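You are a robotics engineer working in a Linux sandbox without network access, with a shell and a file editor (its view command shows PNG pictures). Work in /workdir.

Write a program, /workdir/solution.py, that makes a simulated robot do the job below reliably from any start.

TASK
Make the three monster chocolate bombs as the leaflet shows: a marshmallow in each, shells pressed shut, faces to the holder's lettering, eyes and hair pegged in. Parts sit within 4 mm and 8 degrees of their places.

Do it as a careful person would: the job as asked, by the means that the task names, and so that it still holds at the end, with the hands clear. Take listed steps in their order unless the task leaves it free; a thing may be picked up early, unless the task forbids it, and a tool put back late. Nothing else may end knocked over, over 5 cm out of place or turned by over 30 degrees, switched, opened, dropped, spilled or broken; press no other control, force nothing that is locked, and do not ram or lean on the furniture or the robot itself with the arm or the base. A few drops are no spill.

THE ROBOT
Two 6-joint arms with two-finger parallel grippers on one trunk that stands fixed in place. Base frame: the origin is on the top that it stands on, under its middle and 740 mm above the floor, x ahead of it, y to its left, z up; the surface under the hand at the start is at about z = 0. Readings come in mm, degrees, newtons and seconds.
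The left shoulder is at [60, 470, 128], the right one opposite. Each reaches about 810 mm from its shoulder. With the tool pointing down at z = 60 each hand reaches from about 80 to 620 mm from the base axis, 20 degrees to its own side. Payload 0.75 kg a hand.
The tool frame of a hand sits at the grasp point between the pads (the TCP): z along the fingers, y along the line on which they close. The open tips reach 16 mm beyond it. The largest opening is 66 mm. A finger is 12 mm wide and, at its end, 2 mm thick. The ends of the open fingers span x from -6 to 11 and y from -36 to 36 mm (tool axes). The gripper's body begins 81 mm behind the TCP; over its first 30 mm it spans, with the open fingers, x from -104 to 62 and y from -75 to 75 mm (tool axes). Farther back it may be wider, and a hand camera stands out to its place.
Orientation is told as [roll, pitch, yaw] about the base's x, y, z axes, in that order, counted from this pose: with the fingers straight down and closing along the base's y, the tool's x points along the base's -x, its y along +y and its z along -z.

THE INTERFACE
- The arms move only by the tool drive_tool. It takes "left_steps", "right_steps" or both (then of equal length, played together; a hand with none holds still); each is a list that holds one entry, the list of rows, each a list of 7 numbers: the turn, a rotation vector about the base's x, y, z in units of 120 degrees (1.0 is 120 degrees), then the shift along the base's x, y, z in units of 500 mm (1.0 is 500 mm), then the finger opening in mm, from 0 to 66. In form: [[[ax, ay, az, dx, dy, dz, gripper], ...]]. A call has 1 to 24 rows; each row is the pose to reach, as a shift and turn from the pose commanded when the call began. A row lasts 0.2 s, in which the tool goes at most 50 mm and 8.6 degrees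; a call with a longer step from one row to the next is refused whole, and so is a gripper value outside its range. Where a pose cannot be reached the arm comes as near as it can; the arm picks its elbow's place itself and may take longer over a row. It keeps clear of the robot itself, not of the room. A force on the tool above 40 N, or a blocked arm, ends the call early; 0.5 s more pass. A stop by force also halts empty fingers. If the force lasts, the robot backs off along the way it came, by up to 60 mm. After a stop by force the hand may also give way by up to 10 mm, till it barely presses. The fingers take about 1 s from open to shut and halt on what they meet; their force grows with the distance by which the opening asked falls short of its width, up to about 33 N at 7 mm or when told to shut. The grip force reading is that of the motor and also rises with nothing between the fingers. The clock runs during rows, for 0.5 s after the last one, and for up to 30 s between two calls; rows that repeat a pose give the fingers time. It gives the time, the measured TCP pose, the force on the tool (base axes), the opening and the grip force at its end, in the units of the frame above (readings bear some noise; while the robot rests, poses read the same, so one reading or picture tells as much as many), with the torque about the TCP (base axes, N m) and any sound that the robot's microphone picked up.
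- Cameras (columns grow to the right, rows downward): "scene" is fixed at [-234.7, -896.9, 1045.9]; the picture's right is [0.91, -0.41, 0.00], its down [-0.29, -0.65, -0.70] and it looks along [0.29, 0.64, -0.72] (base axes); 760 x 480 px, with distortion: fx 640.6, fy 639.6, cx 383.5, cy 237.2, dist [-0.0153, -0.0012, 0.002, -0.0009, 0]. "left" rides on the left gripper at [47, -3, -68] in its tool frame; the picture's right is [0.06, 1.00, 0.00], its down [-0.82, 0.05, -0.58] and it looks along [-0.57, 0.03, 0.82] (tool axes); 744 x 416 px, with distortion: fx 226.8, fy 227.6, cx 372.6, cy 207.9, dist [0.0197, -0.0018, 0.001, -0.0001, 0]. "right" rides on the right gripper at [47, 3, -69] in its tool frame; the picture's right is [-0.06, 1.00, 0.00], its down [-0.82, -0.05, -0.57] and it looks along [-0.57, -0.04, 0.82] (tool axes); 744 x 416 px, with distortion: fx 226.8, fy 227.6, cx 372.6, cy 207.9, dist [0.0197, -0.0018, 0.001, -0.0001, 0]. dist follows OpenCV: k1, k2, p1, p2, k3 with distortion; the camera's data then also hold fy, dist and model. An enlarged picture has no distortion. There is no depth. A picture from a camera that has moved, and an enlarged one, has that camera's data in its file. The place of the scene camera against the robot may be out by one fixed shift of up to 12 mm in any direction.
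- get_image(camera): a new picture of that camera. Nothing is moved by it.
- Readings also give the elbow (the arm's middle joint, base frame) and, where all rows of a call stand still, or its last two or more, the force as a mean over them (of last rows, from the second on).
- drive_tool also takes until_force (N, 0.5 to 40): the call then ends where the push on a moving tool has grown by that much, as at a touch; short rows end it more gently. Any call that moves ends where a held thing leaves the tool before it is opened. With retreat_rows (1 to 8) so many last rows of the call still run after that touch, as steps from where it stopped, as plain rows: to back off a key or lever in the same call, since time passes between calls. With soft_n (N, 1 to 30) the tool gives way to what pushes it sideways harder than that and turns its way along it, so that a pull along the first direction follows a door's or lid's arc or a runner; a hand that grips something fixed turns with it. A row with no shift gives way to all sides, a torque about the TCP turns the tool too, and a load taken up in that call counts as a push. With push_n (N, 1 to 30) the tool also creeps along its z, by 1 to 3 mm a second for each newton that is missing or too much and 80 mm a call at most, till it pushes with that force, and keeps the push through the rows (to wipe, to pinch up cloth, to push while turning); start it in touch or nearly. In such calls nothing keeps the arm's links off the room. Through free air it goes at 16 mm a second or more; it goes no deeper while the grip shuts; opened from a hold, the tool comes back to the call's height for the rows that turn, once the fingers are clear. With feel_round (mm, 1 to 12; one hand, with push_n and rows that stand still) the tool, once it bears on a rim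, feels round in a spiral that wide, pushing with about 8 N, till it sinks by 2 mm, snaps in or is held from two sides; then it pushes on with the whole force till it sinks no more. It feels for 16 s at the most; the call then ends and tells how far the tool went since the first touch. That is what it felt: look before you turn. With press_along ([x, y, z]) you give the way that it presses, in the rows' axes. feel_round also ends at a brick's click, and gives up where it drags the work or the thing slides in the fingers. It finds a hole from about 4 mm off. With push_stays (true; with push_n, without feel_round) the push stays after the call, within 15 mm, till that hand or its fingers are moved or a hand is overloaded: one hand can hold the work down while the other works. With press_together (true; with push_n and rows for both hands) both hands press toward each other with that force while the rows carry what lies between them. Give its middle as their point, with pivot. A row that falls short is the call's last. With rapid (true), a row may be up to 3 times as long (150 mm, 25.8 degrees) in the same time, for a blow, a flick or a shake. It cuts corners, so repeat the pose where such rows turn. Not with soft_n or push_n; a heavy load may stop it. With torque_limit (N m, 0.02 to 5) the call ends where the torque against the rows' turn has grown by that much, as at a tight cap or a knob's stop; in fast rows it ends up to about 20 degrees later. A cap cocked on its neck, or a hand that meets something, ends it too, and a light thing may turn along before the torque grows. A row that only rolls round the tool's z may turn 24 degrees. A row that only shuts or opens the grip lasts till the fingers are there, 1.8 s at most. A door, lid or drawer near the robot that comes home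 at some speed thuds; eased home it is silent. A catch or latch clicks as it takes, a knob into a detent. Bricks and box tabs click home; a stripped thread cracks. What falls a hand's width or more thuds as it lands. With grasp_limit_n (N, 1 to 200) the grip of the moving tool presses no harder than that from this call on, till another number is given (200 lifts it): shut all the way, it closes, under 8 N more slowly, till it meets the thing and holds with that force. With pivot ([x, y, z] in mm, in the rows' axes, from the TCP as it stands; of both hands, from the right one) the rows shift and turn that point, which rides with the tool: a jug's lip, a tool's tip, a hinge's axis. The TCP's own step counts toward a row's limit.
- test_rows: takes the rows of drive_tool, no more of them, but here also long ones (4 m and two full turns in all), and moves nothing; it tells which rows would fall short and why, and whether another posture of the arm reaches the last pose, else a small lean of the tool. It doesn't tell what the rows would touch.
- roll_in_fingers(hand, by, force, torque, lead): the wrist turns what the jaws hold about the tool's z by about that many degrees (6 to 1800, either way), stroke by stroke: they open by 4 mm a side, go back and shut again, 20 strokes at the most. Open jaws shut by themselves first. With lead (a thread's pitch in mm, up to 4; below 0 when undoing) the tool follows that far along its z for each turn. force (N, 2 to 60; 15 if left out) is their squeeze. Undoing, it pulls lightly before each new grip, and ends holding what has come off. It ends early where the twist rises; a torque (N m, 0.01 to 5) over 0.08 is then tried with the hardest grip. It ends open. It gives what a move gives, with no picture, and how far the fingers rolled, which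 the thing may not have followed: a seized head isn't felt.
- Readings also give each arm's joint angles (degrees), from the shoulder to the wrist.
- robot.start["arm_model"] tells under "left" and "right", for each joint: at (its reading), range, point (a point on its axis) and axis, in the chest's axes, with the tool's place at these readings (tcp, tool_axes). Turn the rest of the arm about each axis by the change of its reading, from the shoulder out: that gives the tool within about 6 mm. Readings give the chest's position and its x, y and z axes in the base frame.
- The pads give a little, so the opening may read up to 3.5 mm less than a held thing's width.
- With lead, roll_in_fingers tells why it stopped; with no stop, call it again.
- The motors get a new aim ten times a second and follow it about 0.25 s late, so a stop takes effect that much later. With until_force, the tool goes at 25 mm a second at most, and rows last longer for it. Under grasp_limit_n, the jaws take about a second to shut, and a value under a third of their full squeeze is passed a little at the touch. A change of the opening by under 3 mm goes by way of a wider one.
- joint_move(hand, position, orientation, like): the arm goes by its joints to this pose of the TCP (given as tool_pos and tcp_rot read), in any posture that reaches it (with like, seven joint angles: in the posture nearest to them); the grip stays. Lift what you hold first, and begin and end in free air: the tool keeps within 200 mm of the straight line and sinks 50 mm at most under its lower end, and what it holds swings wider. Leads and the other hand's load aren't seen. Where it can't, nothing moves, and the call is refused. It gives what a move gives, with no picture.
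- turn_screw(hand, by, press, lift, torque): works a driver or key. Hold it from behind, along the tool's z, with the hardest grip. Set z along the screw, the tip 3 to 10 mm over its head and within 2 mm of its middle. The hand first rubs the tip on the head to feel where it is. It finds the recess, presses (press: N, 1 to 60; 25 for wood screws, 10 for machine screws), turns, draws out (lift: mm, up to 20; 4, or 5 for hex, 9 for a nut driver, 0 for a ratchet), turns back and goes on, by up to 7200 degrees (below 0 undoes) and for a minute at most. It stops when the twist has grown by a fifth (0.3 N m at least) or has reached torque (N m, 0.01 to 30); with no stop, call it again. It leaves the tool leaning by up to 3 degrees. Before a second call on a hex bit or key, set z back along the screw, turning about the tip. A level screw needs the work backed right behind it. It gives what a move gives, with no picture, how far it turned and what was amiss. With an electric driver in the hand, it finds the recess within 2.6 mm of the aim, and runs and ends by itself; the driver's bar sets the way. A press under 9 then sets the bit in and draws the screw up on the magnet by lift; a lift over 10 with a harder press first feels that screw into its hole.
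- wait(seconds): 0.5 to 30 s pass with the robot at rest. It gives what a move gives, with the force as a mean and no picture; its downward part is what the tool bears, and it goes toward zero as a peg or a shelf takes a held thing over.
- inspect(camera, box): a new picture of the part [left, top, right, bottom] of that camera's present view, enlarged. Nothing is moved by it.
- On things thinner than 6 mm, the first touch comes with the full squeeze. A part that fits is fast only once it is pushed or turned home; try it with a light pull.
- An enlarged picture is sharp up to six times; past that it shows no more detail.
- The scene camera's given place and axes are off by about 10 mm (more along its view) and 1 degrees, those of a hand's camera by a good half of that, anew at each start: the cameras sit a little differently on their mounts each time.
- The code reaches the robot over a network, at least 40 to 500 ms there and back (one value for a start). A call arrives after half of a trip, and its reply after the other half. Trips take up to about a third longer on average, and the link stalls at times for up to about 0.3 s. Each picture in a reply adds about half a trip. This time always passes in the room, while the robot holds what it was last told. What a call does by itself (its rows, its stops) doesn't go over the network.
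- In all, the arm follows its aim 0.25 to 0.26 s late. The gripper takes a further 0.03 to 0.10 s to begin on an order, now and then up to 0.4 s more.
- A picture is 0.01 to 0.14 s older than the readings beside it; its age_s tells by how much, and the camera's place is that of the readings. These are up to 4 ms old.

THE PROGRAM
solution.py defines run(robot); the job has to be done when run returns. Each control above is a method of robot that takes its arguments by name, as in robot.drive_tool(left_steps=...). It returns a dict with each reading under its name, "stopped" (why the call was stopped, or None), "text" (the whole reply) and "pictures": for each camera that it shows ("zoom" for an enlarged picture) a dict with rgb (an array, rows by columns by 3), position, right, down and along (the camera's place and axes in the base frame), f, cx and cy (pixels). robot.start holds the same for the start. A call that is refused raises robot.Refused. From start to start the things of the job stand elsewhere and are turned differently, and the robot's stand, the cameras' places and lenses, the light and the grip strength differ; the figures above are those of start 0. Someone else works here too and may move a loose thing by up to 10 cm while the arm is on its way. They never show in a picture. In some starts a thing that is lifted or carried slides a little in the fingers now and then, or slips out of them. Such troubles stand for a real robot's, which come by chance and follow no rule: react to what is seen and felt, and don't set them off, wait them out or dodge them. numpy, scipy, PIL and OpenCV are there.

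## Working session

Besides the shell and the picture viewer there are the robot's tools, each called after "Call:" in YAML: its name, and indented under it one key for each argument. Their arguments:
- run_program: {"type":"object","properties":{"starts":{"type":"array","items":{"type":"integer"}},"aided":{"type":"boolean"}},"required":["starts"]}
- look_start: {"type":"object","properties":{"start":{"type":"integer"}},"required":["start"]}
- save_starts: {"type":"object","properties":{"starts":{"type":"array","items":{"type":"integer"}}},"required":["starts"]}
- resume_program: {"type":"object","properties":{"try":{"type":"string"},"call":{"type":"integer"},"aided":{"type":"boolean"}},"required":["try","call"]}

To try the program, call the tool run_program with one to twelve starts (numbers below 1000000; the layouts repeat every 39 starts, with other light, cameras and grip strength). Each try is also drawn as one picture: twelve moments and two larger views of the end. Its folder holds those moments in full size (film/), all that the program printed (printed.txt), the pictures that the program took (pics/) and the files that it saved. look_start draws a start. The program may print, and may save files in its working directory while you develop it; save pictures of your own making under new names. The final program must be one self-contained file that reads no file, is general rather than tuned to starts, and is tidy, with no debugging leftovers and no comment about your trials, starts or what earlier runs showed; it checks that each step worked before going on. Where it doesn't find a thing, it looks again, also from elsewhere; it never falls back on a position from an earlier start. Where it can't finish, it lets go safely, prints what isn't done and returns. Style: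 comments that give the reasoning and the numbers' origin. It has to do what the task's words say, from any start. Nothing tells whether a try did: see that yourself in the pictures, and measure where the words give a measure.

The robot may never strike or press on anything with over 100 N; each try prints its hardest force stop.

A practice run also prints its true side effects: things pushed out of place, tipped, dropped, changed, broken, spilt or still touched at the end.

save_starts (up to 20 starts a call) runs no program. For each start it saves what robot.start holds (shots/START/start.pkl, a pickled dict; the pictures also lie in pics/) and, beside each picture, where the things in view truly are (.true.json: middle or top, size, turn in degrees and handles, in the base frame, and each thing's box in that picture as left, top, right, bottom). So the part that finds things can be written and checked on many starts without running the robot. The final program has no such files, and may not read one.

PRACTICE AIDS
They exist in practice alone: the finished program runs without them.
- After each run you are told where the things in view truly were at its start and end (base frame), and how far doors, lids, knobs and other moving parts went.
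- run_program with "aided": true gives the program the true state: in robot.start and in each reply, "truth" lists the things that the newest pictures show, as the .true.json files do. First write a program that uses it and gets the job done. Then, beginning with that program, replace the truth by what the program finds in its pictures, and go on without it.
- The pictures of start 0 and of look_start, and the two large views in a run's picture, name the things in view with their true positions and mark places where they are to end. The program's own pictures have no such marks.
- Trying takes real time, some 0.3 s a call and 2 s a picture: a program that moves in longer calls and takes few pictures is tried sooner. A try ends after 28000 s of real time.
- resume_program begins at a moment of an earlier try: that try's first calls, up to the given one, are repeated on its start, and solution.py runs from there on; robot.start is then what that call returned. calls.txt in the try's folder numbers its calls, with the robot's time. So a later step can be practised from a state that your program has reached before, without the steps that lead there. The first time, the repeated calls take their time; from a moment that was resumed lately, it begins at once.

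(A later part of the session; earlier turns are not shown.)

```bash
cd /workdir && cat src/g_find.py src/h_plan.py
```

```text
# ---------------------------------------------------------------- finding the parts

# A spot's point lies this high above whatever the part rests on.
SPOT_HEIGHT = 9.0
Spot = namedtuple('Spot', 'family point strength')


def oddities(view, world):
    """Where a picture differs from the bare surfaces: one map for each family, and where it tells."""
    surface = np.zeros(view.clear.shape, np.uint8)

    def paint(points, label):
        # Cut at the plane just before the camera, so that corners behind it do no harm.
        points = np.linspace(points[:, None], points[None], 12).reshape(-1, 3)
        points = points[view.local(points)[:, 2] > 25]
        if len(points) > 2:
            cv2.fillConvexPoly(surface, cv2.convexHull(np.int32(np.round(view.project(points)))), label)

    paint(grid(*TABLE.T + [-12, 12], [0]), 1)
    for label, shape in enumerate((MAT, BOARD, HOLDER), 2):
        paint(apply(world.slabs[shape], box(*shape.size[:2], -shape.size[2], 0)), label)
    paint(apply(world.slabs[LEAFLET], box(*LEAFLET.size[:2] + 8, -6, 0)), 0)
    for T, solids in ((np.eye(4), ROBOT), (world.slabs[HOLDER], PAPER_CASES)):
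        for x, y, z, radius, wide, high, _ in solids:
            paint(apply(T, lathe((radius + wide + 3, z - high), (radius + wide + 3, z + high), count=12, centre=(x, y))), 0)
    paint(apply(world.slabs[HOLDER], LETTERING), 0)
    for part in world.parts:
        paint(apply(part.pose, part.kind.bounds), 0)
    surface *= cv2.erode(view.clear, np.ones((3, 3)))
    change = np.stack([view.channel(tuple(weights)) for weights in np.eye(3)], -1)
    for label in range(5):
        if (surface == label).any():
            change[surface == label] -= np.median(change[surface == label], 0) if label else change[surface == 0]
    # Lamps and soft shadows vary slowly; a wide median takes them out and leaves small things.
    slow = (cv2.medianBlur(np.uint8(np.clip(change * 100 + 128, 0, 255)), 61) - 128.0) / 100
    # Against the blue mat even grey looks warm, by about 0.45.
    tints = {colour: np.clip((change @ TINTS[colour] - 0.45 * (colour == 'orange') * (surface == 2)) / 0.3 - 0.9, 0, 1)
             for colour in COLOURS}
    plain = 1 - np.max(list(tints.values()), 0)
    change = change - np.clip(slow, -0.35, 0.35)
    # The wooden board is as red as a white part, but less blue by about 0.45 and darker by 0.25.
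    white = np.where(surface == 3, np.minimum(change @ BLUE / 0.2, change @ LIGHT / 0.11), change @ WHITE / 0.14)
    maps = dict(tints, white=np.clip(white - 0.6, 0, 1) * plain, dark=np.clip(change @ DARK / 0.3 - 1, 0, 1) * plain)
    return {family: np.float32(image) for family, image in maps.items()}, np.uint8(surface > 0)


def find_spots(views, world):
    """Places that look like a part from most views that cover them. Known parts are left out."""
    step = 2
    xs, ys = (np.arange(low, high, step) for low, high in TABLE.T)
    points = grid(xs, ys, [0])
    points[:, 2] = world.floor(points) + SPOT_HEIGHT
    points = points.reshape(len(xs), len(ys), 3)
    sums, weight = {}, np.zeros(points.shape[:2])
    for view in views:
        maps, tells = oddities(view, world)
        pixels = view.project(points)
        # Steep, near views count most; beyond 60 degrees things hide one another.
        steep = np.maximum((view.pose[2, 3] - points[..., 2]) / norm(points - place(view.pose)) - 0.45, 0)
        share = steep * sample(tells, pixels, cv2.INTER_NEAREST)
        weight += share
        for family, image in maps.items():
            sums[family] = sums.get(family, 0) + share * sample(image, pixels)
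    spots, free = [], np.ones(weight.shape, bool)
    for family in ('green', 'purple', 'orange', 'dark', 'white'):
        radius, sure = (SHELL, 0.3) if family in COLOURS else (7, 0.35 if family == 'white' else 0.6)
        disc = np.float32(cv2.getStructuringElement(cv2.MORPH_ELLIPSE, (int(2 * radius / step) | 1,) * 2))
        strength = cv2.filter2D(sums[family] / (weight + 0.03) * free, -1, disc / disc.sum())
        while strength.max() > 0.7 * sure:
            point = points.reshape(-1, 3)[strength.argmax()]
            # A marshmallow is wider than the disc: take the middle of the strong patch.
            point = points[(norm(points - point) < 13) & (strength > 0.85 * strength.max())].mean(0)
            spots.append(Spot(family, point, strength.max()))
            # Only a sure spot keeps the other families off its place.
            if strength.max() > sure:
                free &= norm(points - point) > radius + 5
            strength[norm(points - point) < radius + 21] = 0
    return spots


def lying(kind, point, tilt, direction):
    """The pose of a part that rests on a top at this point, its axis tilted toward direction."""
    T = turn(Z, direction) @ turn(Y, tilt) @ shift(-kind.middle)
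    lowest = apply(T, np.r_[kind.shape.points, [kind.foot * Z]])[:, 2].min()
    return shift(point - lowest * Z) @ T


def turn_face(T, views, most_tilt):
    """Turn a face about its dome's centre till its bores, mouth and scar fall on dark places."""
    tilts = grid(*[np.arange(-most_tilt, most_tilt + 1, 3)] * 2, [0])
    turns = (turn(tilts[norm(tilts) <= most_tilt])[:, None] @ turn(Z, np.arange(0, 360, 4))).reshape(-1, 4, 4)
    marks = np.r_[np.repeat(SOCKETS - 0.6 * Z, 2, 0), MOUTH[::4], SCAR[1::2]]
    points, scores = apply(shift(place(T)) @ turns, marks), 0
    for view in views:
        scale = view.f / norm(place(T) - place(view.pose))
        fine, coarse = (cv2.GaussianBlur(view.channel(DARK), (0, 0), blur * scale) for blur in (0.7, 3))
        darkness = np.tanh((fine - coarse) / 0.2) * view.clear
        facing = angle(points - place(T), place(view.pose) - points) < 80
        scores = scores + (sample(darkness, view.project(points)) * facing).mean(1)
    return shift(place(T)) @ turns[np.argmax(scores)]


def identify(kinds, point, views, world):
    """Try these kinds of one family in every way that they can rest near a point.

    Returns (merit, kind, pose) for the best fit of each kind and tilt, the best first. The merit
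    is by how much more of its edges agree than is usual for the kind.
    """
    shell = kinds[0].family in COLOURS
    steps = [np.arange(-15, 15.1, 2.5) if shell else np.arange(-10.5, 10.6, 1.5)] * 2
    floors = list(np.unique(world.floor(point + np.r_[[[0, 0, 0]], ring(25 if shell else 10, 0, 8)])))
    # It may also sit in a bottom shell, lean in a face's socket, or stand in a hole of the board.
    perched = int(point[2] - SPOT_HEIGHT > floors[-1] + 4)
    floors += [point[2] - SPOT_HEIGHT] * perched
    floors += [floors[-1] - PEG_LENGTH] * int(not shell and floors[-1] == world.slabs[BOARD][2, 3])
    found = []
    for kind in kinds:
        for tilt in kind.rests + (20, 36) * perched * kind.pegged:
            turns = [0] if tilt in (0, 180) else np.arange(0, 360, 30 if shell else 20)
            tries = [search(kind.shape, lying(kind, np.r_[point[:2], floor], tilt, 0), views, steps, turns, 2.2 if shell else 1.3,
                            kind.middle) for floor in floors]
            found.append((*max(tries, key=lambda result: result[1]), kind, tilt))
    best, results = max(result[1] for result in found), []
    for T, score, kind, tilt in found:
        # A face's score is low till its marks are turned into place.
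        if score < best - 0.3 and not kind.faced:
            continue
        # Only shells and lying parts are free to lean; the height is that of the top they rest on.
        lean = 12 if shell else 0.5 if tilt in (0, 180) else 8
        spread = np.array([4, 4, 4 if shell else 0.7 + 2 * perched, lean, lean, 15])
        if kind.faced:
            T, _ = fit(DOMES[kind.family], T, views, (5, 3, 2, 1), spread, slack=0.4)
            T = turn_face(T, views, 45)
        T, agreement = fit(kind.shape, T, views, (4, 2, 1.5, 1, 0.7) if shell else (2, 1.5, 1, 0.7), spread, slack=0.4)
        results.append((agreement - kind.usual, kind, T))
    return sorted(results, key=lambda result: -result[0])


def spread_in(T, shifts, turns):
    """A covariance, in base axes, from spreads along and about the axes of frame T."""
    axes = np.kron(np.eye(2), T[:3, :3])
    return axes @ np.diag(np.square([*shifts, *turns])) @ axes.T


def refit(kind, T, view, shifts, turns, axes=None):
    """Match a part near pose T in one close view. Returns its pose and how well it agrees.

    shifts and turns say how far off it may be, along and about the given axes or its own.
    """
    reach = np.arange(-4, 4.1) * min(max(shifts[:2]) / 2, 1)
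    start, _ = search(kind.shape, T, [view], [reach] * 2, np.arange(-2, 3) * turns[2] if kind.faced else [0], 1.0)
    spread = spread_in(T if axes is None else axes, shifts, turns)
    return fit(kind.shape, start, [view], (2, 1.5, 1, 0.7), spread, prior=T)


def sound(kind, agreement):
    return agreement > kind.usual - 0.27


def follow(part, view):
    """Refit a part that should be resting where it was. False if it is gone or lies differently."""
    kind, T, turns, axes = part.kind, part.pose, [5, 5, 5 if part.kind.faced else 0.01], None
    tilt = angle(axis_of(T), Z)
    rest = 90 * round(tilt / 90)
    if kind.slim and abs(tilt - rest) < 6:
        # A slim part that stands or lies on a flat top is exactly upright or level, whichever way it points.
        T = tipped_to(T @ shift(kind.middle), axis_of(turn(Z, heading(axis_of(T))) @ turn(Y, rest))) @ shift(-kind.middle)
        turns, axes = [0.7, 0.7, 5 if rest == 90 else 0.01], np.eye(4)
    T, agreement = refit(kind, T, view, [3, 3, 1.5], turns, axes)
    if sound(kind, agreement):
        part.pose = T
    return sound(kind, agreement)


def check_hold(part, view):
    """Refit how a part sits between the fingers, where it can only slide and turn along the pads."""
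    kind, before = part.kind, view.tool @ part.hold
    spreads = ([1.5, 0.4, 1.5], [1.5, 1.5, 2]) if kind.slim else ([2, 0.4, 2], [1.5, 4, 2])
    T, agreement = max(refit(kind, before, view, *spreads, view.tool),
                       fit(kind.shape, before, [view], (2, 1.5, 1, 0.7), spread_in(view.tool, *spreads)), key=lambda result: result[1])
    # A slim part's size tells its distance only to 2 mm, so within that the pick knew better.
    old, new = apply(np.array([before, T]), [kind.middle])[:, 0]
    sight = unit(new - place(view.pose))
    if sound(kind, agreement):
        part.hold = inverse(view.tool) @ shift(kind.slim * np.clip((old - new) @ sight, -2, 2) * sight) @ T
    return sound(kind, agreement)


def covered(seat, view):
    """Whether a peg's head hides its socket: there the picture lacks the colour of the dome."""
    face = seat.base.part
    tint = TINTS[face.kind.family]
    skin = apply(face.pose, lathe((21, 17.5), (25, 11.5), count=24))
    skin = skin[view.sees(skin) & (angle(skin - place(face.pose), place(view.pose) - skin) < 70)]
    if len(skin) < 5:
        return False
    head = view.values(tint, apply(seat.pose, lathe((3.5, PEG_LENGTH + 2), (4.5, PEG_LENGTH + 2), count=16)))
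    return np.median(head) < 0.55 * np.median(view.values(tint, skin))


def upright_in(seat, view):
    """Whether a peg stands straight in its socket: from above, the rim of its head is centred there."""
    rim = Shape([ring(7.4, 15)], tuple(np.negative(TINTS[seat.base.kind.family])), 1.0)
    T, _ = search(rim, seat.pose, [view], [np.arange(-6, 6.1, 0.5)] * 2, [0], 1.0)
    return covered(seat, view) and norm(place(T) - place(seat.pose)) < 2


# ---------------------------------------------------------------- planning

# The hand as points in the tool frame, from the given sizes and from pictures of it.
HAND_BODY = np.concatenate([
    grid([-33, 33], np.linspace(-75, 75, 13), [-75]), grid([-33, 33], [-75, 75], [-103]),
    grid([41, 62], np.linspace(-24, 24, 5), [-76]), grid([62], [-24, 0, 24], [-88, -100]),
    grid([-55, -68, -80, -92], np.linspace(-24, 24, 5), [-97]), grid([-104], np.linspace(-24, 24, 5), [-108, -128, -148]),
    lathe((45, -150), (45, -200), (45, -240), count=8)])
# The fingertips reach this far past the axis of a part; the hand waits this far above its work.
OVERSHOOT, HOVER = 3.0, 32.0
# No loose part stands taller than this, wherever someone may have put it.
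CRUISE = 62.0
LEANS = np.arange(-180, 180, 7.5)


def finger_points(gap):
    sections = np.array([finger_section(back, gap) for back in (0, 2.5, 5, 8, 12, 17, 23, 30, 39, 50, 62)])
    finger = np.concatenate([sections, (sections[:, :2] + sections[:, 2:]) / 2], 1).reshape(-1, 3)
    return np.r_[finger, finger * [1, -1, 1]]


def grasps(kind, spins):
    """Tool poses in a part's frame that close across its axis, by spin about it and lean to it."""
    spin, lean = grid(spins, LEANS).T
    height = np.interp(abs(lean), [0, 45, 90, 135, 180], kind.grip)
    return shift(height[:, None] * Z) @ downward(spin, lean) @ shift(OVERSHOOT * Z - TIP)


def strain(arm, q):
    """A cost that grows as a posture nears the joints' limits, or the last 25 mm of the arm's reach."""
    leeway = arm.leeway(q)
    return np.where(leeway > 0, (np.maximum(20 - leeway, 0) / 12) ** 2 + np.maximum(48 - q[..., 2], 0) / 12, np.inf)


def working_costs(world, arm, tools, opening, part):
    """How awkward it is to come straight down to each tool pose; infinite where it cannot be done."""
    lean, roll = angle(axis_of(tools), -Z), abs(angle(tools[:, :3, 1], Z) - 90)
    costs = np.where((lean < (72 if part.kind.rights_at else 56)) & (roll < (12 if part.kind.slim else 20)),
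                     (lean / 40) ** 2 + np.maximum(roll - 12, 0), np.inf)
    able = np.isfinite(costs)
    costs[able] += np.maximum(*(strain(arm, arm.solve(shift(up * Z) @ tools[able])) for up in (0, HOVER)))
    for T in world.mishaps:
        costs += 2 * (norm(place(tools) - place(T)) < 12) * (angle(tools[:, :3, 0], T[:3, 0]) < 25)
    # For a shell the fingertips may at a pinch be planned into the ground: they hold it when they stop short.
    for points, rises, least, ample, pinch in ((HAND_BODY, [0, 20, 40], 4, 16, 0), (finger_points(opening), [0, 7], 0.3, 3.5, 3)):
        able = np.isfinite(costs)
        room = np.min([world.clearance(apply(tools[able], points) + up * Z, [part]).min(1) for up in rises], 0)
        costs[able] += np.where(room > least - pinch * (not part.kind.slim), 4 * (np.maximum(ample - room, 0) / (ample - least)) ** 2, np.inf)
    return costs


class Seat:
    """A place for a part of one kind, fixed to a slab or to the part in another seat.

    The part first meets its base entry mm above the seat, and is pushed home with this force.
    """

    def __init__(self, world, kind, base, offset, entry=0.0, force=0.0):
        self.world, self.kind, self.base, self.offset = world, kind, base, offset
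        self.entry, self.force, self.part = entry, force, None

    @property
    def pose(self):
        return (self.base.part.pose if isinstance(self.base, Seat) else self.world.slabs[self.base]) @ self.offset

    def holds(self, part):
        """Whether a part sits here as it should, with a margin on the task's 4 mm and 8 degrees."""
        off = place(part.pose) - place(self.pose)
        # A marshmallow is the same either way up; shells are centred by what they sit in.
        if part.kind is MARSHMALLOWS:
            return norm((part.centre - place(self.pose))[:2]) < 2.5 and abs(axis_of(part.pose)[2]) > 0.996
        return norm(off[:2]) < 4 and abs(off[2]) < 4.5 and angle(axis_of(part.pose), Z) < 6

    def blocked_by(self, part):
        return norm(part.centre - apply(self.pose, [self.kind.middle])[0]) < 0.4 * (part.kind.width + self.kind.width)

    def take(self, part):
        """Count a part as seated. A round one takes the seat's axes, for what is built on it."""
        if not part.kind.faced:
            part.pose = shift((part.centre - place(self.pose)) * [1, 1, 0]) @ self.pose
        self.part = part


def level_spins(pose, step=15):
    """Spins about a part's axis, beginning with one at which the fingers close on the level."""
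    return np.arange(0, 360, step) + heading(pose[2, :3])


def opening_for(kind, letting_go=False):
    return min(kind.width + (5.5 if letting_go else 10), OPEN)


def resting_places(world, arms, part, tilts):
    """Seats where a part can be put down at these tilts, to be taken in another way or by the other hand."""
    kind, mat = part.kind, world.slabs[MAT]
    points = apply(mat, grid(np.arange(-125, 126, 25), np.arange(-350, 351, 25), [0]))
    room = world.clearance(points[:, None] + ring(kind.width / 2 + 14, 14, 12), [part]).min(1)
    points = points[(room > 12) & (world.floor(points) == MAT_TOP) & (world.clearance(points + 14 * Z, [part]) > 12)]
    reaches = np.array([norm((points - place(arm.base))[:, :2]) for arm in arms])
    # Wanted: a place well within each arm's reach, and places that both can reach; all with room around.
    chosen, roomy = [], world.clearance(points[:, None] + ring(75, 30, 12), [part]).mean(1)
    for wish in (abs(reaches[0] - 380), abs(reaches[1] - 380), abs(reaches[1] - 450), reaches.max(0), reaches.max(0)):
        apart = np.min([norm(points - other) for other in chosen] + [np.full(len(points), 99)], 0)
        chosen.append(points[np.argmin(wish - 9 * roomy + 0.1 * norm(points - part.centre) + 999 * (apart < 60))])
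    seats = [Seat(world, kind, MAT, inverse(mat) @ lying(kind, point, tilt, yaw)) for point in chosen for tilt in tilts
             for yaw in (np.arange(0, 360, 45) if tilt % 180 or kind.faced else [0])]
    if kind.pegged:
        holes = BOARD_HOLES[world.clearance(apply(world.slabs[BOARD], BOARD_HOLES + 14 * Z), [part]) > 12]
        seats += [Seat(world, kind, BOARD, shift(hole - PEG_LENGTH * Z), PEG_LENGTH, TOUCH) for hole in holes[::2]]
    return seats


Leg = namedtuple('Leg', 'cost part arm grasp seat')


def first_leg(world, arms, part, goal, detours):
    """The first pick and place on the cheapest way to the goal, by way of resting places if allowed.

    A grasp stays the same from pick to place. A round part may turn about its axis meanwhile,
    so only its lean must suit both ends; a face must also keep its spin, while a marshmallow
    may even swap ends. The way of an overturned shell ends where it can fall upright.
    """
    kind = part.kind

    def table(pose, opening, sighted):
        tools = pose @ grasps(kind, level_spins(part.pose if kind.faced else pose))
        costs = np.array([working_costs(world, arm, tools, opening, part) for arm in arms])
        # A flat line of sight confuses a thing's height with its place.
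        sight = angle(apply(tools, [place(arms[0].mount)])[:, 0] - place(tools), Z)
        costs += sighted * (np.maximum(sight - 38, 0) / 22) ** 2
        return costs.reshape(len(arms), -1, len(LEANS))

    def shared(costs):
        if kind is MARSHMALLOWS:
            costs = np.minimum(costs, np.roll(costs, len(LEANS) // 2, -1))
        return costs if kind.faced else costs.min(1, keepdims=True)

    goals = resting_places(world, arms, part, kind.rights_at - np.array([0, 15])) if kind.rights_at else [goal]
    seats = goals + (resting_places(world, arms, part, kind.steady) if detours else [])
    ends = np.array([shared(table(seat.pose, opening_for(kind, seat is goal), seat is goal)) for seat in seats])
    flat = ends.reshape(len(seats), -1)
    # Every further pick and place costs as much as one rather awkward grasp.
    between = np.array([(flat + row).min(1) for row in flat]) + 4
    onward = np.array([angle(axis_of(seat.pose), Z) / 15 * (seat is not goal) if seat in goals else np.inf for seat in seats])
    for _ in range(3):
        onward = np.minimum(onward, (between + onward).min(1))
    totals = table(part.pose, opening_for(kind), bool(kind.rights_at)) + ends + onward[:, None, None, None]
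    seat, arm, spin, lean = np.unravel_index(totals.argmin(), totals.shape)
    return Leg(totals.min(), part, arms[arm], grasps(kind, level_spins(part.pose))[spin * len(LEANS) + lean], seats[seat])


def raised(arm, q, height):
    """The posture with the hand so much higher; beyond its reach the shoulder alone lifts it."""
    higher = arm.solve(shift(height * Z) @ arm.forward(q))
    return higher if arm.leeway(higher) > 0 else q - np.eye(6)[1] * height / 9


def home(arm):
    """Folded up on its own side, out of the other arm's way."""
    return arm.solve(shift(place(arm.base) + [230, 0, 92]) @ downward(0))


def way_to(world, arm, goal, gap, load, part):
    """Postures that take the hand, and the load (points in the tool frame), to goal as low as is safe."""
    points = np.r_[HAND_BODY, finger_points(gap), load]
    ends = np.array([arm.joints, goal])
    tools = arm.forward(ends)
    lows = apply(tools, points)[..., 2].min(1)
    far = norm(np.diff(place(tools), axis=0))[0] > 70 or norm(rotation_between(*tools)) > 30
    rooms = world.clearance(apply(tools, points), [part]).min(1)
    for via in ([], [home(arm)]):
        for height in [0] * (not far) + [CRUISE + up for up in (0, 20, 40, 70, 100)]:
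            first, last = (raised(arm, q, max(height - low, 0)) for q, low in zip(ends, lows))
            way = [ends[0], first, *via, last, goal]
            path = arm.forward(np.concatenate([np.linspace(a, b, 6 + int(abs(a - b).max() / 1.5)) for a, b in zip(way, way[1:])]))
            swept = apply(path, points)
            # Near its ends a way cannot have more room than they have; elsewhere it keeps 10 mm.
            away = norm((place(path)[:, None] - place(tools))[..., :2])
            needed = np.minimum((np.minimum(0.7 * rooms, rooms - 2) + 0.06 * away).min(1), 10)
            if (world.clearance(swept, [part]).min(1) > needed).all() and swept[..., 2].min() > min(*lows, CRUISE) - 8:
                return way[1:]
    raise Trouble(f'there is no free way for the {arm.hand} hand')


def vantage(world, arms, point, slant, earlier=(), distance=200):
    """An arm and posture whose camera sees a point between its open fingers, slant degrees off the vertical.

    Good ones are close by, have a free line of sight and differ from the earlier views.
    """
    yaw, pitch, extra = grid(np.arange(0, 360, 15), [0, -12, -24, 12], [0, -10, -22]).T
    bearing = slant + extra + pitch
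    sight = axis_of(downward(yaw, -(slant + extra)))
    cameras = point - distance * sight
    costs = np.where((bearing > 5) & (bearing < 55), abs(pitch) / 40 - extra / 6, np.inf)
    line = point - sight[:, None] * np.arange(14, 120, 6)[:, None]
    costs += np.maximum(8 - world.clearance(line).min(1), 0) / 2
    for other in [spot.point for spot in world.spots] + [thing.centre for thing in world.parts]:
        if 9 < norm(other - point) < 70:
            costs += np.maximum(20 - norm(np.cross(other - point, sight)), 0) / 4
    for view in earlier:
        costs += np.maximum(70 - abs(wrap(yaw - heading(point - place(view.pose)))), 0) / 10
    options = []
    for arm in arms:
        tools = shift(cameras) @ downward(yaw, pitch) @ shift(-place(arm.mount))
        q = arm.solve(tools)
        total = costs + strain(arm, q) + np.nan_to_num(abs(q - arm.joints) @ [3, 1, 1, 1, 1, 0.7]) / 150
        able = np.flatnonzero(np.isfinite(total))
        hand = apply(tools[able], np.r_[HAND_BODY, finger_points(OPEN)])
        safe = (world.clearance(hand).min(1) > 18) & (hand[..., 2].min(1) > CRUISE)
        options += [(total[k], arm, q[k]) for k in able[safe]]
    if not options:
        raise Trouble(f'there is no place from which to look at {point.round()}')
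    return min(options, key=lambda option: option[0])[1:]
```

```bash
cd /workdir && cat src/i_scout.py src/dev_log.py
```

```text
# ---------------------------------------------------------------- looking round

# Survey poses of each arm: bearing from straight ahead toward the middle, reach, height, pitch, spin.
# Together they show all the table that the arms can reach, from well above everything on it.
SURVEY = [(70, 490, 200, 0, 0), (80, 350, 215, 5, 0), (75, 210, 215, 10, 0), (15, 210, 215, 10, 0),
          (40, 320, 215, 0, 0), (5, 370, 215, 0, 0), (38, 450, 200, -8, 0), (50, 380, 180, -30, -30)]
# Views of the holder from unlike postures tell the joints' errors apart: spin, pitch.
HOLDER_VIEWS = [(0, 0), (-85, -5), (85, 5), (0, -30), (40, 20), (-150, 20)]
WANTED = {kind: {EYES: 6, TUFTS: 3, MARSHMALLOWS: 3}.get(kind, 1) for kind in KINDS}


class Scout:
    """Moves the hands about and keeps the knowledge of the room up to date."""

    def __init__(self, robot):
        self.robot, self.world = robot, World()
        self.arms = [Arm(robot, 'left'), Arm(robot, 'right')]
        self.held, self.rounds, self.sought = None, 0, KINDS

    def other(self, arm):
        return self.arms[1 - self.arms.index(arm)]

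    def parked(self, arm):
        return abs(arm.joints - home(arm)).max() < 8

    def park(self, arm):
        if self.parked(arm):
            return
        if LEAFLET in self.world.slabs:
            arm.drive(way_to(self.world, arm, home(arm), arm.gap, np.zeros((0, 3)), None))
        else:
            arm.drive([home(arm)])

    def travel(self, arm, goal, opening=None, part=None):
        """Take a hand to a posture, the other one being out of the way. part is no obstacle."""
        self.park(self.other(arm))
        load = apply(self.held.hold, self.held.kind.bounds) if self.held else np.zeros((0, 3))
        for _ in range(4):
            arm.drive(way_to(self.world, arm, goal, max(arm.gap, opening or 0), load, part), opening, 0.7 if self.held else 1.0)
            if norm(arm.miss(arm.forward(goal))) < 20:
                return
        raise Trouble(f'the {arm.hand} arm does not follow its aim')

    def rise(self, arm, height=HOVER):
        """Go straight up, slowly at first, while the fingers are still beside something."""
        start = arm.joints
        arm.drive([raised(arm, start, height * share) for share in (0.3, 0.6, 1)], pace=0.3)

    def look(self, arm, points=None):
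        """A new view from this hand; with points, enlarged to just hold them."""
        if points is None:
            return View(self.robot.get_image(camera=arm.hand)['pictures'][arm.hand], arm)
        lens = arm.lens
        size = np.array(lens['rgb'].shape[1::-1])
        local = apply(inverse(arm.pose @ arm.mount), points)
        pixels = local[:, :2] / np.maximum(local[:, 2:], 10) * lens['f'] + [lens['cx'], lens['cy']]
        half = size / 2 * np.clip((np.ptp(pixels, axis=0) / size).max(), 1 / 6, 1)
        middle = np.clip((pixels.min(0) + pixels.max(0)) / 2, half, size - half)
        frame = [int(round(edge)) for edge in (*(middle - half), *(middle + half))]
        return View(self.robot.inspect(camera=arm.hand, box=frame)['pictures']['zoom'], arm)

    def look_from(self, point, slant, earlier, points=None, distance=200):
        """Take a free hand to where it sees a point well, and look."""
        arm, posture = vantage(self.world, self.arms, point, slant, earlier, distance)
        self.travel(arm, posture, OPEN)
        return self.look(arm, points)

    def look_at_fingers(self, arm):
        views = []
        for opening in (16, OPEN):
            arm.grip(opening)
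            views.append(self.look(arm, apply(arm.pose, grid([-22, 30], [-62, 62], [12]))))
        return views

    def scan(self, arm):
        """Wide views of this arm's side of the table, from somewhat other places in each round."""
        self.park(self.other(arm))
        for bearing, reach, height, pitch, spin in np.array(SURVEY) - [9 * (self.rounds % 3), 0, 0, 0, 0]:
            above = place(arm.base) * [1, 1, 0] + reach * turn(Z, arm.side * bearing)[:3, 0] + height * Z
            goal = arm.solve(shift(above) @ downward(arm.side * (bearing + spin), pitch))
            if LEAFLET in self.world.slabs:
                self.travel(arm, goal, OPEN)
            else:
                arm.drive([goal], OPEN)
            yield self.look(arm)

    def circle_holder(self, arm, centre):
        self.park(self.other(arm))
        outward, views = unit((centre - place(arm.base)) * [1, 1, 0]), []
        for spin, pitch in HOLDER_VIEWS:
            turned = downward(heading(outward) + arm.side * spin, pitch)
            camera = turned @ arm.mount
            # 210 mm off, with the holder in the upper part of the picture, clear of the fingers.
            above = centre - 210 * unit(axis_of(camera) - 0.35 * camera[:3, 1]) - place(camera)
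            postures = arm.solve(shift(above - np.arange(30, 200, 20)[:, None] * outward) @ turned)
            for q in postures[arm.leeway(postures) > 0][:1]:
                arm.drive([raised(arm, arm.joints, 30), raised(arm, q, 30), q])
                views.append(self.look(arm))
        return views

    def calibrate(self):
        """Find the cameras' mounts, the arms' errors and the slabs. Returns the wide views taken."""
        views, slabs = [], self.world.slabs
        for arm in self.arms:
            fingers, agreement = [], 0
            for view in self.scan(arm):
                views.append(view)
                # What lies behind the dark fingers may mislead, so they must match before two grounds.
                if agreement < 0.7:
                    fingers = fingers[-2:] + self.look_at_fingers(arm)
                    agreement = find_mount(arm, fingers) * (len(fingers) > 2)
        for view in views:
            view.locate()
        poses = flat_poses(shift([300, 0, MAT_TOP + HOLDER.size[2]]), [np.arange(-150, 151, 12), np.arange(-264, 265, 12)],
                           np.arange(0, 180, 7.5))
        guess = poses[np.argmax(sum(np.maximum(holder_score(view, poses), 0) ** 2 for view in views))]
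        # The cases repeat, so that guess can be one case off; the plate's outline tells.
        holder = max(guess @ shift(CASES[[1, 0, 2]]), key=lambda T: sum(bool(match_holder(view, T)) for view in views))
        for arm in self.arms[::-1]:
            views += self.circle_holder(arm, place(holder))
        matches = [(HOLDER, edges) for edges in (match_holder(view, holder) for view in views) if edges]
        if any(sum(edges.view.arm is arm for _, edges in matches) < 3 for arm in self.arms):
            raise Trouble('the holder is not to be found')
        slabs[HOLDER] = holder
        for reach in (20, 6, 2):
            adjust(self.arms, slabs, matches, reach)
        tighten(self.arms, slabs, views, (3, 2))
        few, fine = views[::2], [np.arange(-10, 11, 2.5)] * 2
        mat, _ = search(MAT, shift([300, 0, MAT_TOP]), few, [np.arange(-90, 91, 10)] * 2, np.arange(-12, 13, 2), 8)
        slabs[MAT], _ = search(MAT, mat, few, fine, np.arange(-2, 2.1, 0.5), 2.5)
        board, _ = search(BOARD, slabs[MAT] @ shift(BOARD.size[2] * Z), few,
                          [np.arange(-120, 121, 10), np.arange(-340, 341, 10)], np.arange(-90, 90, 10), 8)
        slabs[BOARD], _ = search(BOARD, board, few, fine, grid([0, 90], np.arange(-9, 10, 3)).sum(1), 2.5)
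        tighten(self.arms, slabs, views, (6, 4, 2.5, 1.5))
        slabs[LEAFLET], _ = search(LEAFLET, slabs[MAT] @ shift([MAT.size[0] / 2, 0, -6]) @ LEAFLET_LEAN, few,
                                   [np.arange(0, 81, 4), np.arange(-100, 101, 4)], [-3, 0, 3], 4)
        slabs[HOLDER] = lettering_forward(slabs[HOLDER], views)
        return views

    def examine(self, spot):
        """Look closely at a spot, and note the part that is there, if any."""
        shell, views = spot.family in COLOURS, []
        kinds = [kind for kind in self.sought if kind.family == spot.family and (self.missing(kind.stands_for) or not shell)]
        frame = spot.point + grid(*[np.array([-1, 1]) * (32 if shell else 17)] * 3)
        for _ in range(3):
            # Only a slanting view shows which way up a tuft is; a face shows best from above.
            views.append(self.look_from(spot.point, 25 if shell else 54, views, frame))
            for other in self.world.parts:
                if other.kind.slim and 11 < norm(other.centre - spot.point) < 35:
                    views[-1].hide(apply(other.pose, other.kind.shape.points), 0.5)
            results = identify(kinds, spot.point, views, self.world)
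            merit, kind, pose = results[0]
            rivals = [other for other, sort, T in results if sort is not kind or angle(axis_of(T), axis_of(pose)) > 20]
            good = merit > -0.2
            if good and merit > max(rivals + [-1]) + 0.15 / len(views) and (merit > -0.08 or len(views) > 1):
                break
            if merit < -0.35 and len(views) > 1:
                break
        part = Part(kind, pose)
        known = any(other.kind.family == kind.family and norm(part.centre - other.centre) < 0.3 * (kind.width + other.kind.width)
                    for other in self.world.parts)
        # Only a face can share its place with another part of its family.
        if good and (kind.faced or not known):
            self.world.parts.append(part)

    def missing(self, kind):
        return max(WANTED[kind] - sum(part.kind.stands_for is kind for part in self.world.parts), 0)

    def lacking(self, family):
        return sum(self.missing(kind) for kind in KINDS if kind.family == family)

    def take_stock(self, views, near=None):
        """Examine the spots that these wide views show, till no part is lacking or no spot is left."""
        world, tried = self.world, []
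        while len(tried) < (30 if near is None else 4):
            spots = [spot for spot in find_spots(views, world)
                     if all(spot.family != old.family or norm(spot.point - old.point) > 7 for old in tried)
                     and (near is None or norm((spot.point - near)[:2]) < 250)]
            world.spots = [spot for k, spot in enumerate(spots)
                           if sum(other.family == spot.family for other in spots[:k]) < self.lacking(spot.family)]
            if not world.spots:
                return
            while world.spots:
                hands = np.array([place(arm.pose) for arm in self.arms if not self.parked(arm)] or [np.zeros(3)])
                world.spots.sort(key=lambda spot: -norm(hands - spot.point).min())
                tried.append(world.spots.pop())
                with suppress(Trouble):
                    self.examine(tried[-1])

    def views_round(self, point):
        """Wide views of a point's surroundings from three sides."""
        views = []
        for _ in range(3):
            views.append(self.look_from(point, 20, views, distance=270))
        return views

    def search_all(self):
        self.rounds += 1
        self.take_stock([view for arm in self.arms for view in self.scan(arm)])

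    def find_slab(self, shape):
        """Look for a slab that someone may have moved. Returns how it has moved."""
        old = self.world.slabs[shape]
        views = self.views_round(place(old))
        T, _ = search(shape, old, views, [np.arange(-112, 113, 8)] * 2, np.arange(-40, 41, 5), 6)
        T, _ = search(shape, T, views, [np.arange(-8, 9, 2)] * 2, np.arange(-4, 5), 2.5)
        T, agreement = fit(shape, T, views, (4, 2.5, 1.5), np.array([9, 9, 0.01, 0.001, 0.001, 4]), slack=1)
        if agreement < 0.4:
            return np.eye(4)
        self.world.slabs[shape] = shift([*T[:2, 3], old[2, 3]]) @ turn(Z, heading(T[:3, 0]))
        return self.world.slabs[shape] @ inverse(old)


# ================= development only =================
import builtins, pickle, time, traceback, os, json
np.set_printoptions(precision=2, suppress=True, linewidth=220)
class Tap:
    def __init__(s, robot):
        s.robot = robot; s.start = robot.start; s.Refused = robot.Refused; s.f = open('log.pkl', 'wb'); s.notes = open('notes.txt', 'w')
        s.n = 0; s.clock = robot.start.get('clock', 0); s.t0 = time.time(); s.truth = None; s.fit = 0; s.troubles = 0
    def say(s, *a): s.troubles += a[0] == 'TROUBLE'; builtins.print(f'[{s.n} {s.clock:.0f}s]', *a, file=s.notes, flush=True)
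    def dump(s, **k): pickle.dump(dict(k, n=s.n), s.f); s.f.flush()
    def __getattr__(s, name):
        def call(**k):
            assert s.n < 1100 and s.troubles < 10, 'dev limit'
            r = getattr(s.robot, name)(**k); s.n += 1; s.clock = r.get('clock', s.clock); s.truth = r.get('truth'); s.reply = r
            if r.get('stopped'): s.say('STOPPED', r['stopped'][:200])
            more = [l for l in r.get('text', '').split('\n') if l and name == 'drive_tool' and not l.startswith(('left_', 'right_', 'chest', 'clock', 'left joints', 'right joints', 'stops so', 'truth', 'stopped', 'clock'))]
            if more: s.say('TEXT', [m[:200] for m in more])
            return r
        return call
def desc(T): return f'{place(T).round(1)} tilt {angle(axis_of(T), Z):.1f}@{heading(axis_of(T)):.0f} yaw {heading(T[:3, 0]):.0f}'
def spy(owner, name, after=None, before=None):
    old = owner[name] if isinstance(owner, dict) else getattr(owner, name, None)
    if old is None: return
    def new(*a, **k):
        b = before(*a, **k) if before else None
        r = old(*a, **k)
        if after: after(r, b, *a, **k)
        return r
    owner.__setitem__(name, new) if isinstance(owner, dict) else setattr(owner, name, new)
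ARM_KEYS = 'zero_error base mount told_mount finger_mount aim bias opening lead read gap'.split()
def state(job):
    W = job.world
    return dict(slabs={k: W.slabs.get(globals()[k]) for k in ('HOLDER', 'MAT', 'BOARD', 'LEAFLET')}, parts=[(p.kind.name, p.pose, p.shut) for p in W.parts],
                arms=[tuple(getattr(a, k) for k in ARM_KEYS) for a in job.arms], held=job.held and (W.parts.index(job.held), job.held.hold),
                seats=[s.part and W.parts.index(s.part) for s in job.seats])
def restore(job, st):
    W = job.world; KN = {k.name: k for k in KINDS + OVERTURNED}
    W.slabs.update({globals()[k]: T for k, T in st['slabs'].items()}); W.parts[:] = [Part(KN[n], T) for n, T, _ in st['parts']]
    for p, e in zip(W.parts, st['parts']): p.shut = e[2]
    for a, vals in zip(job.arms, st['arms']): a.__dict__.update(zip(ARM_KEYS, vals))
    for s, i in zip(job.seats, st['seats']): s.part = None if i is None else W.parts[i]
def verdict(robot, say, rb):
    truth = robot.get_image(camera='scene').get('truth')
    if not truth: return
    h = next(t for t in truth if 'holder' in t['name']); H = shift([*h['centre'][:2], 0]) @ turn(Z, h['yaw']); worst = []; yaws = []
    def local(t): return apply(inverse(H), [t['centre']])[0]
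    def near(name, p):
        c = [t for t in truth if name in t['name']]
        if not c: worst.append((0, 0, name + '?')); return np.array(p)
        t = min(c, key=lambda t: norm(local(t) - p)); worst.append((round(float(norm(local(t) - p)), 1), min(t.get('tilt') or 0, 180 - (t.get('tilt') or 0) if 'marsh' in name else 999), name)); return local(t)
    for colour, x in zip(COLOURS, (-85, 0, 85)):
        near(colour + ' bottom', [x, 0, 38]); near('marsh', [x, 0, 45]); a, b, c = near('eye', [x + 9.5, -4.3, 78]), near('eye', [x - 9.5, -4.3, 78]), near('tuft', [x, 13.2, 81])
        yaws.append(int(round((heading(a - b) + wrap(heading(c - (a + b) / 2) - 90)) / 2)))
    text = f"VERDICT off {max(worst)[::2]} tilt {max(w[1] for w in worst)} yaws {yaws} unseen {sum('?' in w[2] for w in worst)} troubles {rb.troubles}"
    say(text); builtins.print(text)
real_run = run
def run(robot):
    rb = Tap(robot); say = rb.say; G = globals()
    if robot.start.get('clock', 0) > 1:
        path, n = open('/workdir/resume.txt').read().split(); f = open(f'/workdir/runs/{path}/log.pkl', 'rb'); rb.n = int(n)
        rb.start = pickle.load(f)['start']
        while True:
            e = pickle.load(f)
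            if e['what'] == 'plan' and e['n'] == rb.n: break
        Job.calibrate = lambda job: restore(job, e['state']) or 1; stock = Job.take_stock
        Job.take_stock = lambda job, views, *a: views == 1 or stock(job, views, *a)
    rb.dump(what='start', start=rb.start)
    def on_look(v, b, job, arm, points=None):
        v.n = rb.n; rb.dump(what='view', hand=arm.hand, jpg=cv2.imencode('.jpg', v.rgb[..., ::-1], [1, 93, cv2.IMWRITE_JPEG_SAMPLING_FACTOR, cv2.IMWRITE_JPEG_SAMPLING_FACTOR_444])[1], f=v.f, centre=v.centre, read=v.read, gap=v.gap, zoom=points is not None, state=state(job), truth=rb.truth)
        if rb.truth and points is not None and any(s.part for s in job.seats):
            say('      truth', *[f"{t['name'][:9]}{np.round(t['centre'], 1)} t{t.get('tilt')} y{t.get('yaw')};" for t in rb.truth if 'centre' in t and 'holder' not in t['name'] and norm(np.subtract(t['centre'], points.mean(0))[:2]) < 42])
    spy(Job, 'look', on_look)
    def on_drive(r, b, arm, postures, opening=None, pace=1.0, push=None, **k):
        rb.dump(what='drive', hand=arm.hand, before=b, goal=postures[-1] - arm.zero_error, aim=arm.aim, read=arm.read, sag=arm.sag(arm.read), pace=pace, push=push, force=arm.force, bias=arm.bias, ok=r)
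        if push is not None: rb.pushes.append(f'{push}>{arm.above(arm.forward(postures[-1])):.1f}/{arm.force[2]:.0f}')
    rb.pushes = []
    spy(Arm, 'drive', on_drive, lambda arm, *a, **k: (arm.read, arm.aim))
    spy(Arm, 'nudge', lambda r, b, arm, miss: rb.dump(what='nudge', miss=miss, moved=apply(arm.pose, [TIP])[0] - b), lambda arm, miss: apply(arm.pose, [TIP])[0])
    spy(Arm, 'descend', lambda r, b, arm, T, *a, **k: say('   descend', rb.n - b, 'miss', arm.miss(T).round(1), 'rot', norm(rotation_between(arm.pose, T)).round(1), 'F', arm.force.round(0), *rb.pushes), lambda *a, **k: (rb.pushes.clear(), rb.n)[1])
    spy(Arm, 'bear_down', lambda r, b, arm, T, f: say('   bear', f, 'miss', arm.miss(T).round(1), 'gap', arm.gap, *rb.pushes, 'SNAP' * arm.snapped), lambda *a, **k: rb.pushes.clear())
    spy(G, 'covered', lambda r, b, seat, view: say('   covered', seat.kind.name, r))
    spy(G, 'upright_in', lambda r, b, seat, view: r or say('   upright', seat.kind.name, r))
    spy(Arm, 'grip', lambda r, b, arm, o, **k: o or say('   grip', arm.gap))
    spy(G, 'find_mount', lambda r, b, arm, v: say('mount', arm.hand, round(r, 2), place(arm.mount) - place(arm.told_mount)))
    spy(Job, 'calibrate', lambda r, b, job: say('calibrated', [a.zero_error for a in job.arms], *[desc(T) for T in job.world.slabs.values()]))
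    spy(G, 'find_spots', lambda r, b, *a, **k: say('spots', *[f'{s.family}{s.point[:2].astype(int)}{s.strength:.2f}' for s in r]))
    def on_id(r, b, kinds, point, views, *a):
        family = kinds[0].family
        say(' id', family, point.round(), len(views), *[f'{k.name}/{angle(axis_of(T), Z):.0f}:{s + k.usual:.2f}' for s, k, T in r[:3]]); rb.dump(what='identify', family=family, point=point, views=[v.n for v in views], result=[(s, k.name, T) for s, k, T in r])
    spy(G, 'identify', on_id)
    spy(Job, 'examine', lambda r, b, job, spot: [say('  ->', r.kind.name, r.centre.round(1), desc(r.pose).split('] ')[1]) for r in job.world.parts[b:]], lambda job, spot: len(job.world.parts))
    def on_fit(r, b, shape, T, views, *a, **k):
        rb.fit = r[1]; rb.last = r[0]
        if shape in (HOLDER, BOARD) and (len(views) > 1 or views[0].f > 240): say('   slab', round(r[1], 2), 'moved', twist_between(T, r[0]).round(1)); rb.dump(what='slab', kind='HOLDER' if shape is HOLDER else 'BOARD', prior=T, pose=r[0], view=views[0].n, score=r[1])
    spy(G, 'fit', on_fit)
    def on_refit(r, b, kind, T, view, *a, **k):
        names = [f.name for f in traceback.extract_stack()]
        if 'check_hold' not in names: log_fit('follow' if 'follow' in names else 'hang' if 'lifts_bomb' in names else 'base', kind, T, *r, view)
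        else: rb.holds.append(r)
    def log_fit(who, kind, T, found, score, view, more=''):
        say('  ', who, kind.name[:12], round(score, 2), 'ok' if sound(kind, score) else 'BAD', more, 'moved', twist_between(T, found).round(1), desc(found)); rb.dump(what=who, kind=kind.name, prior=T, pose=found, view=view.n, score=score)
    spy(G, 'refit', on_refit); rb.holds = []
    def on_hold(r, b, part, view):
        log_fit('hold', part.kind, view.tool @ b, view.tool @ part.hold, max(rb.fit, rb.holds[0][1]), view, f'gap {view.gap}'); rb.holds.clear()
    spy(G, 'check_hold', on_hold, lambda part, view: part.hold)
    def on_plan(leg, b, job, goal):
        T = leg.part.pose @ leg.grasp
        say('PLAN', goal.kind.name, leg.part.centre.round(), f'tilt {angle(axis_of(leg.part.pose), Z):.0f} cost {leg.cost:.1f}', leg.arm.hand, f'lean {angle(axis_of(T), -Z):.0f}', 'to goal' if leg.seat is goal else 'via', desc(leg.seat.pose), f'{time.process_time() - b:.1f}s')
    spy(Job, 'plan', on_plan, lambda job, goal: (rb.dump(what='plan', state=state(job)), time.process_time())[1])
    G['print'] = lambda *a: (say('TROUBLE' if a[0] == 'Trouble:' else 'RESULT', *[str(x)[:170] + (' CRASH ' + traceback.format_exc()[-700:] if isinstance(x, ValueError) else '') for x in a[a[0] == 'Trouble:':]]), a[0] == 'Trouble:' or builtins.print(a[0][:90]))
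    for name in ('put_back', 'search_all', 'find_slab', 'settle_doubt', 'straighten', 'recheck', 'lifts_bomb'): spy(Job, name, None, lambda *a, name=name: say('DO', name))
    if 'experiment' in G: experiment(rb)
    try:
        real_run(rb)
    except Exception:
        say('CRASH', traceback.format_exc()[-900:]); builtins.print('CRASH', traceback.format_exc()[-100:])
    try: verdict(robot, say, rb)
    except Exception: say('VERDICT failed', traceback.format_exc()[-300:])
    say('END', f'{time.time() - rb.t0:.0f}s real, {time.process_time():.0f}s cpu')
```

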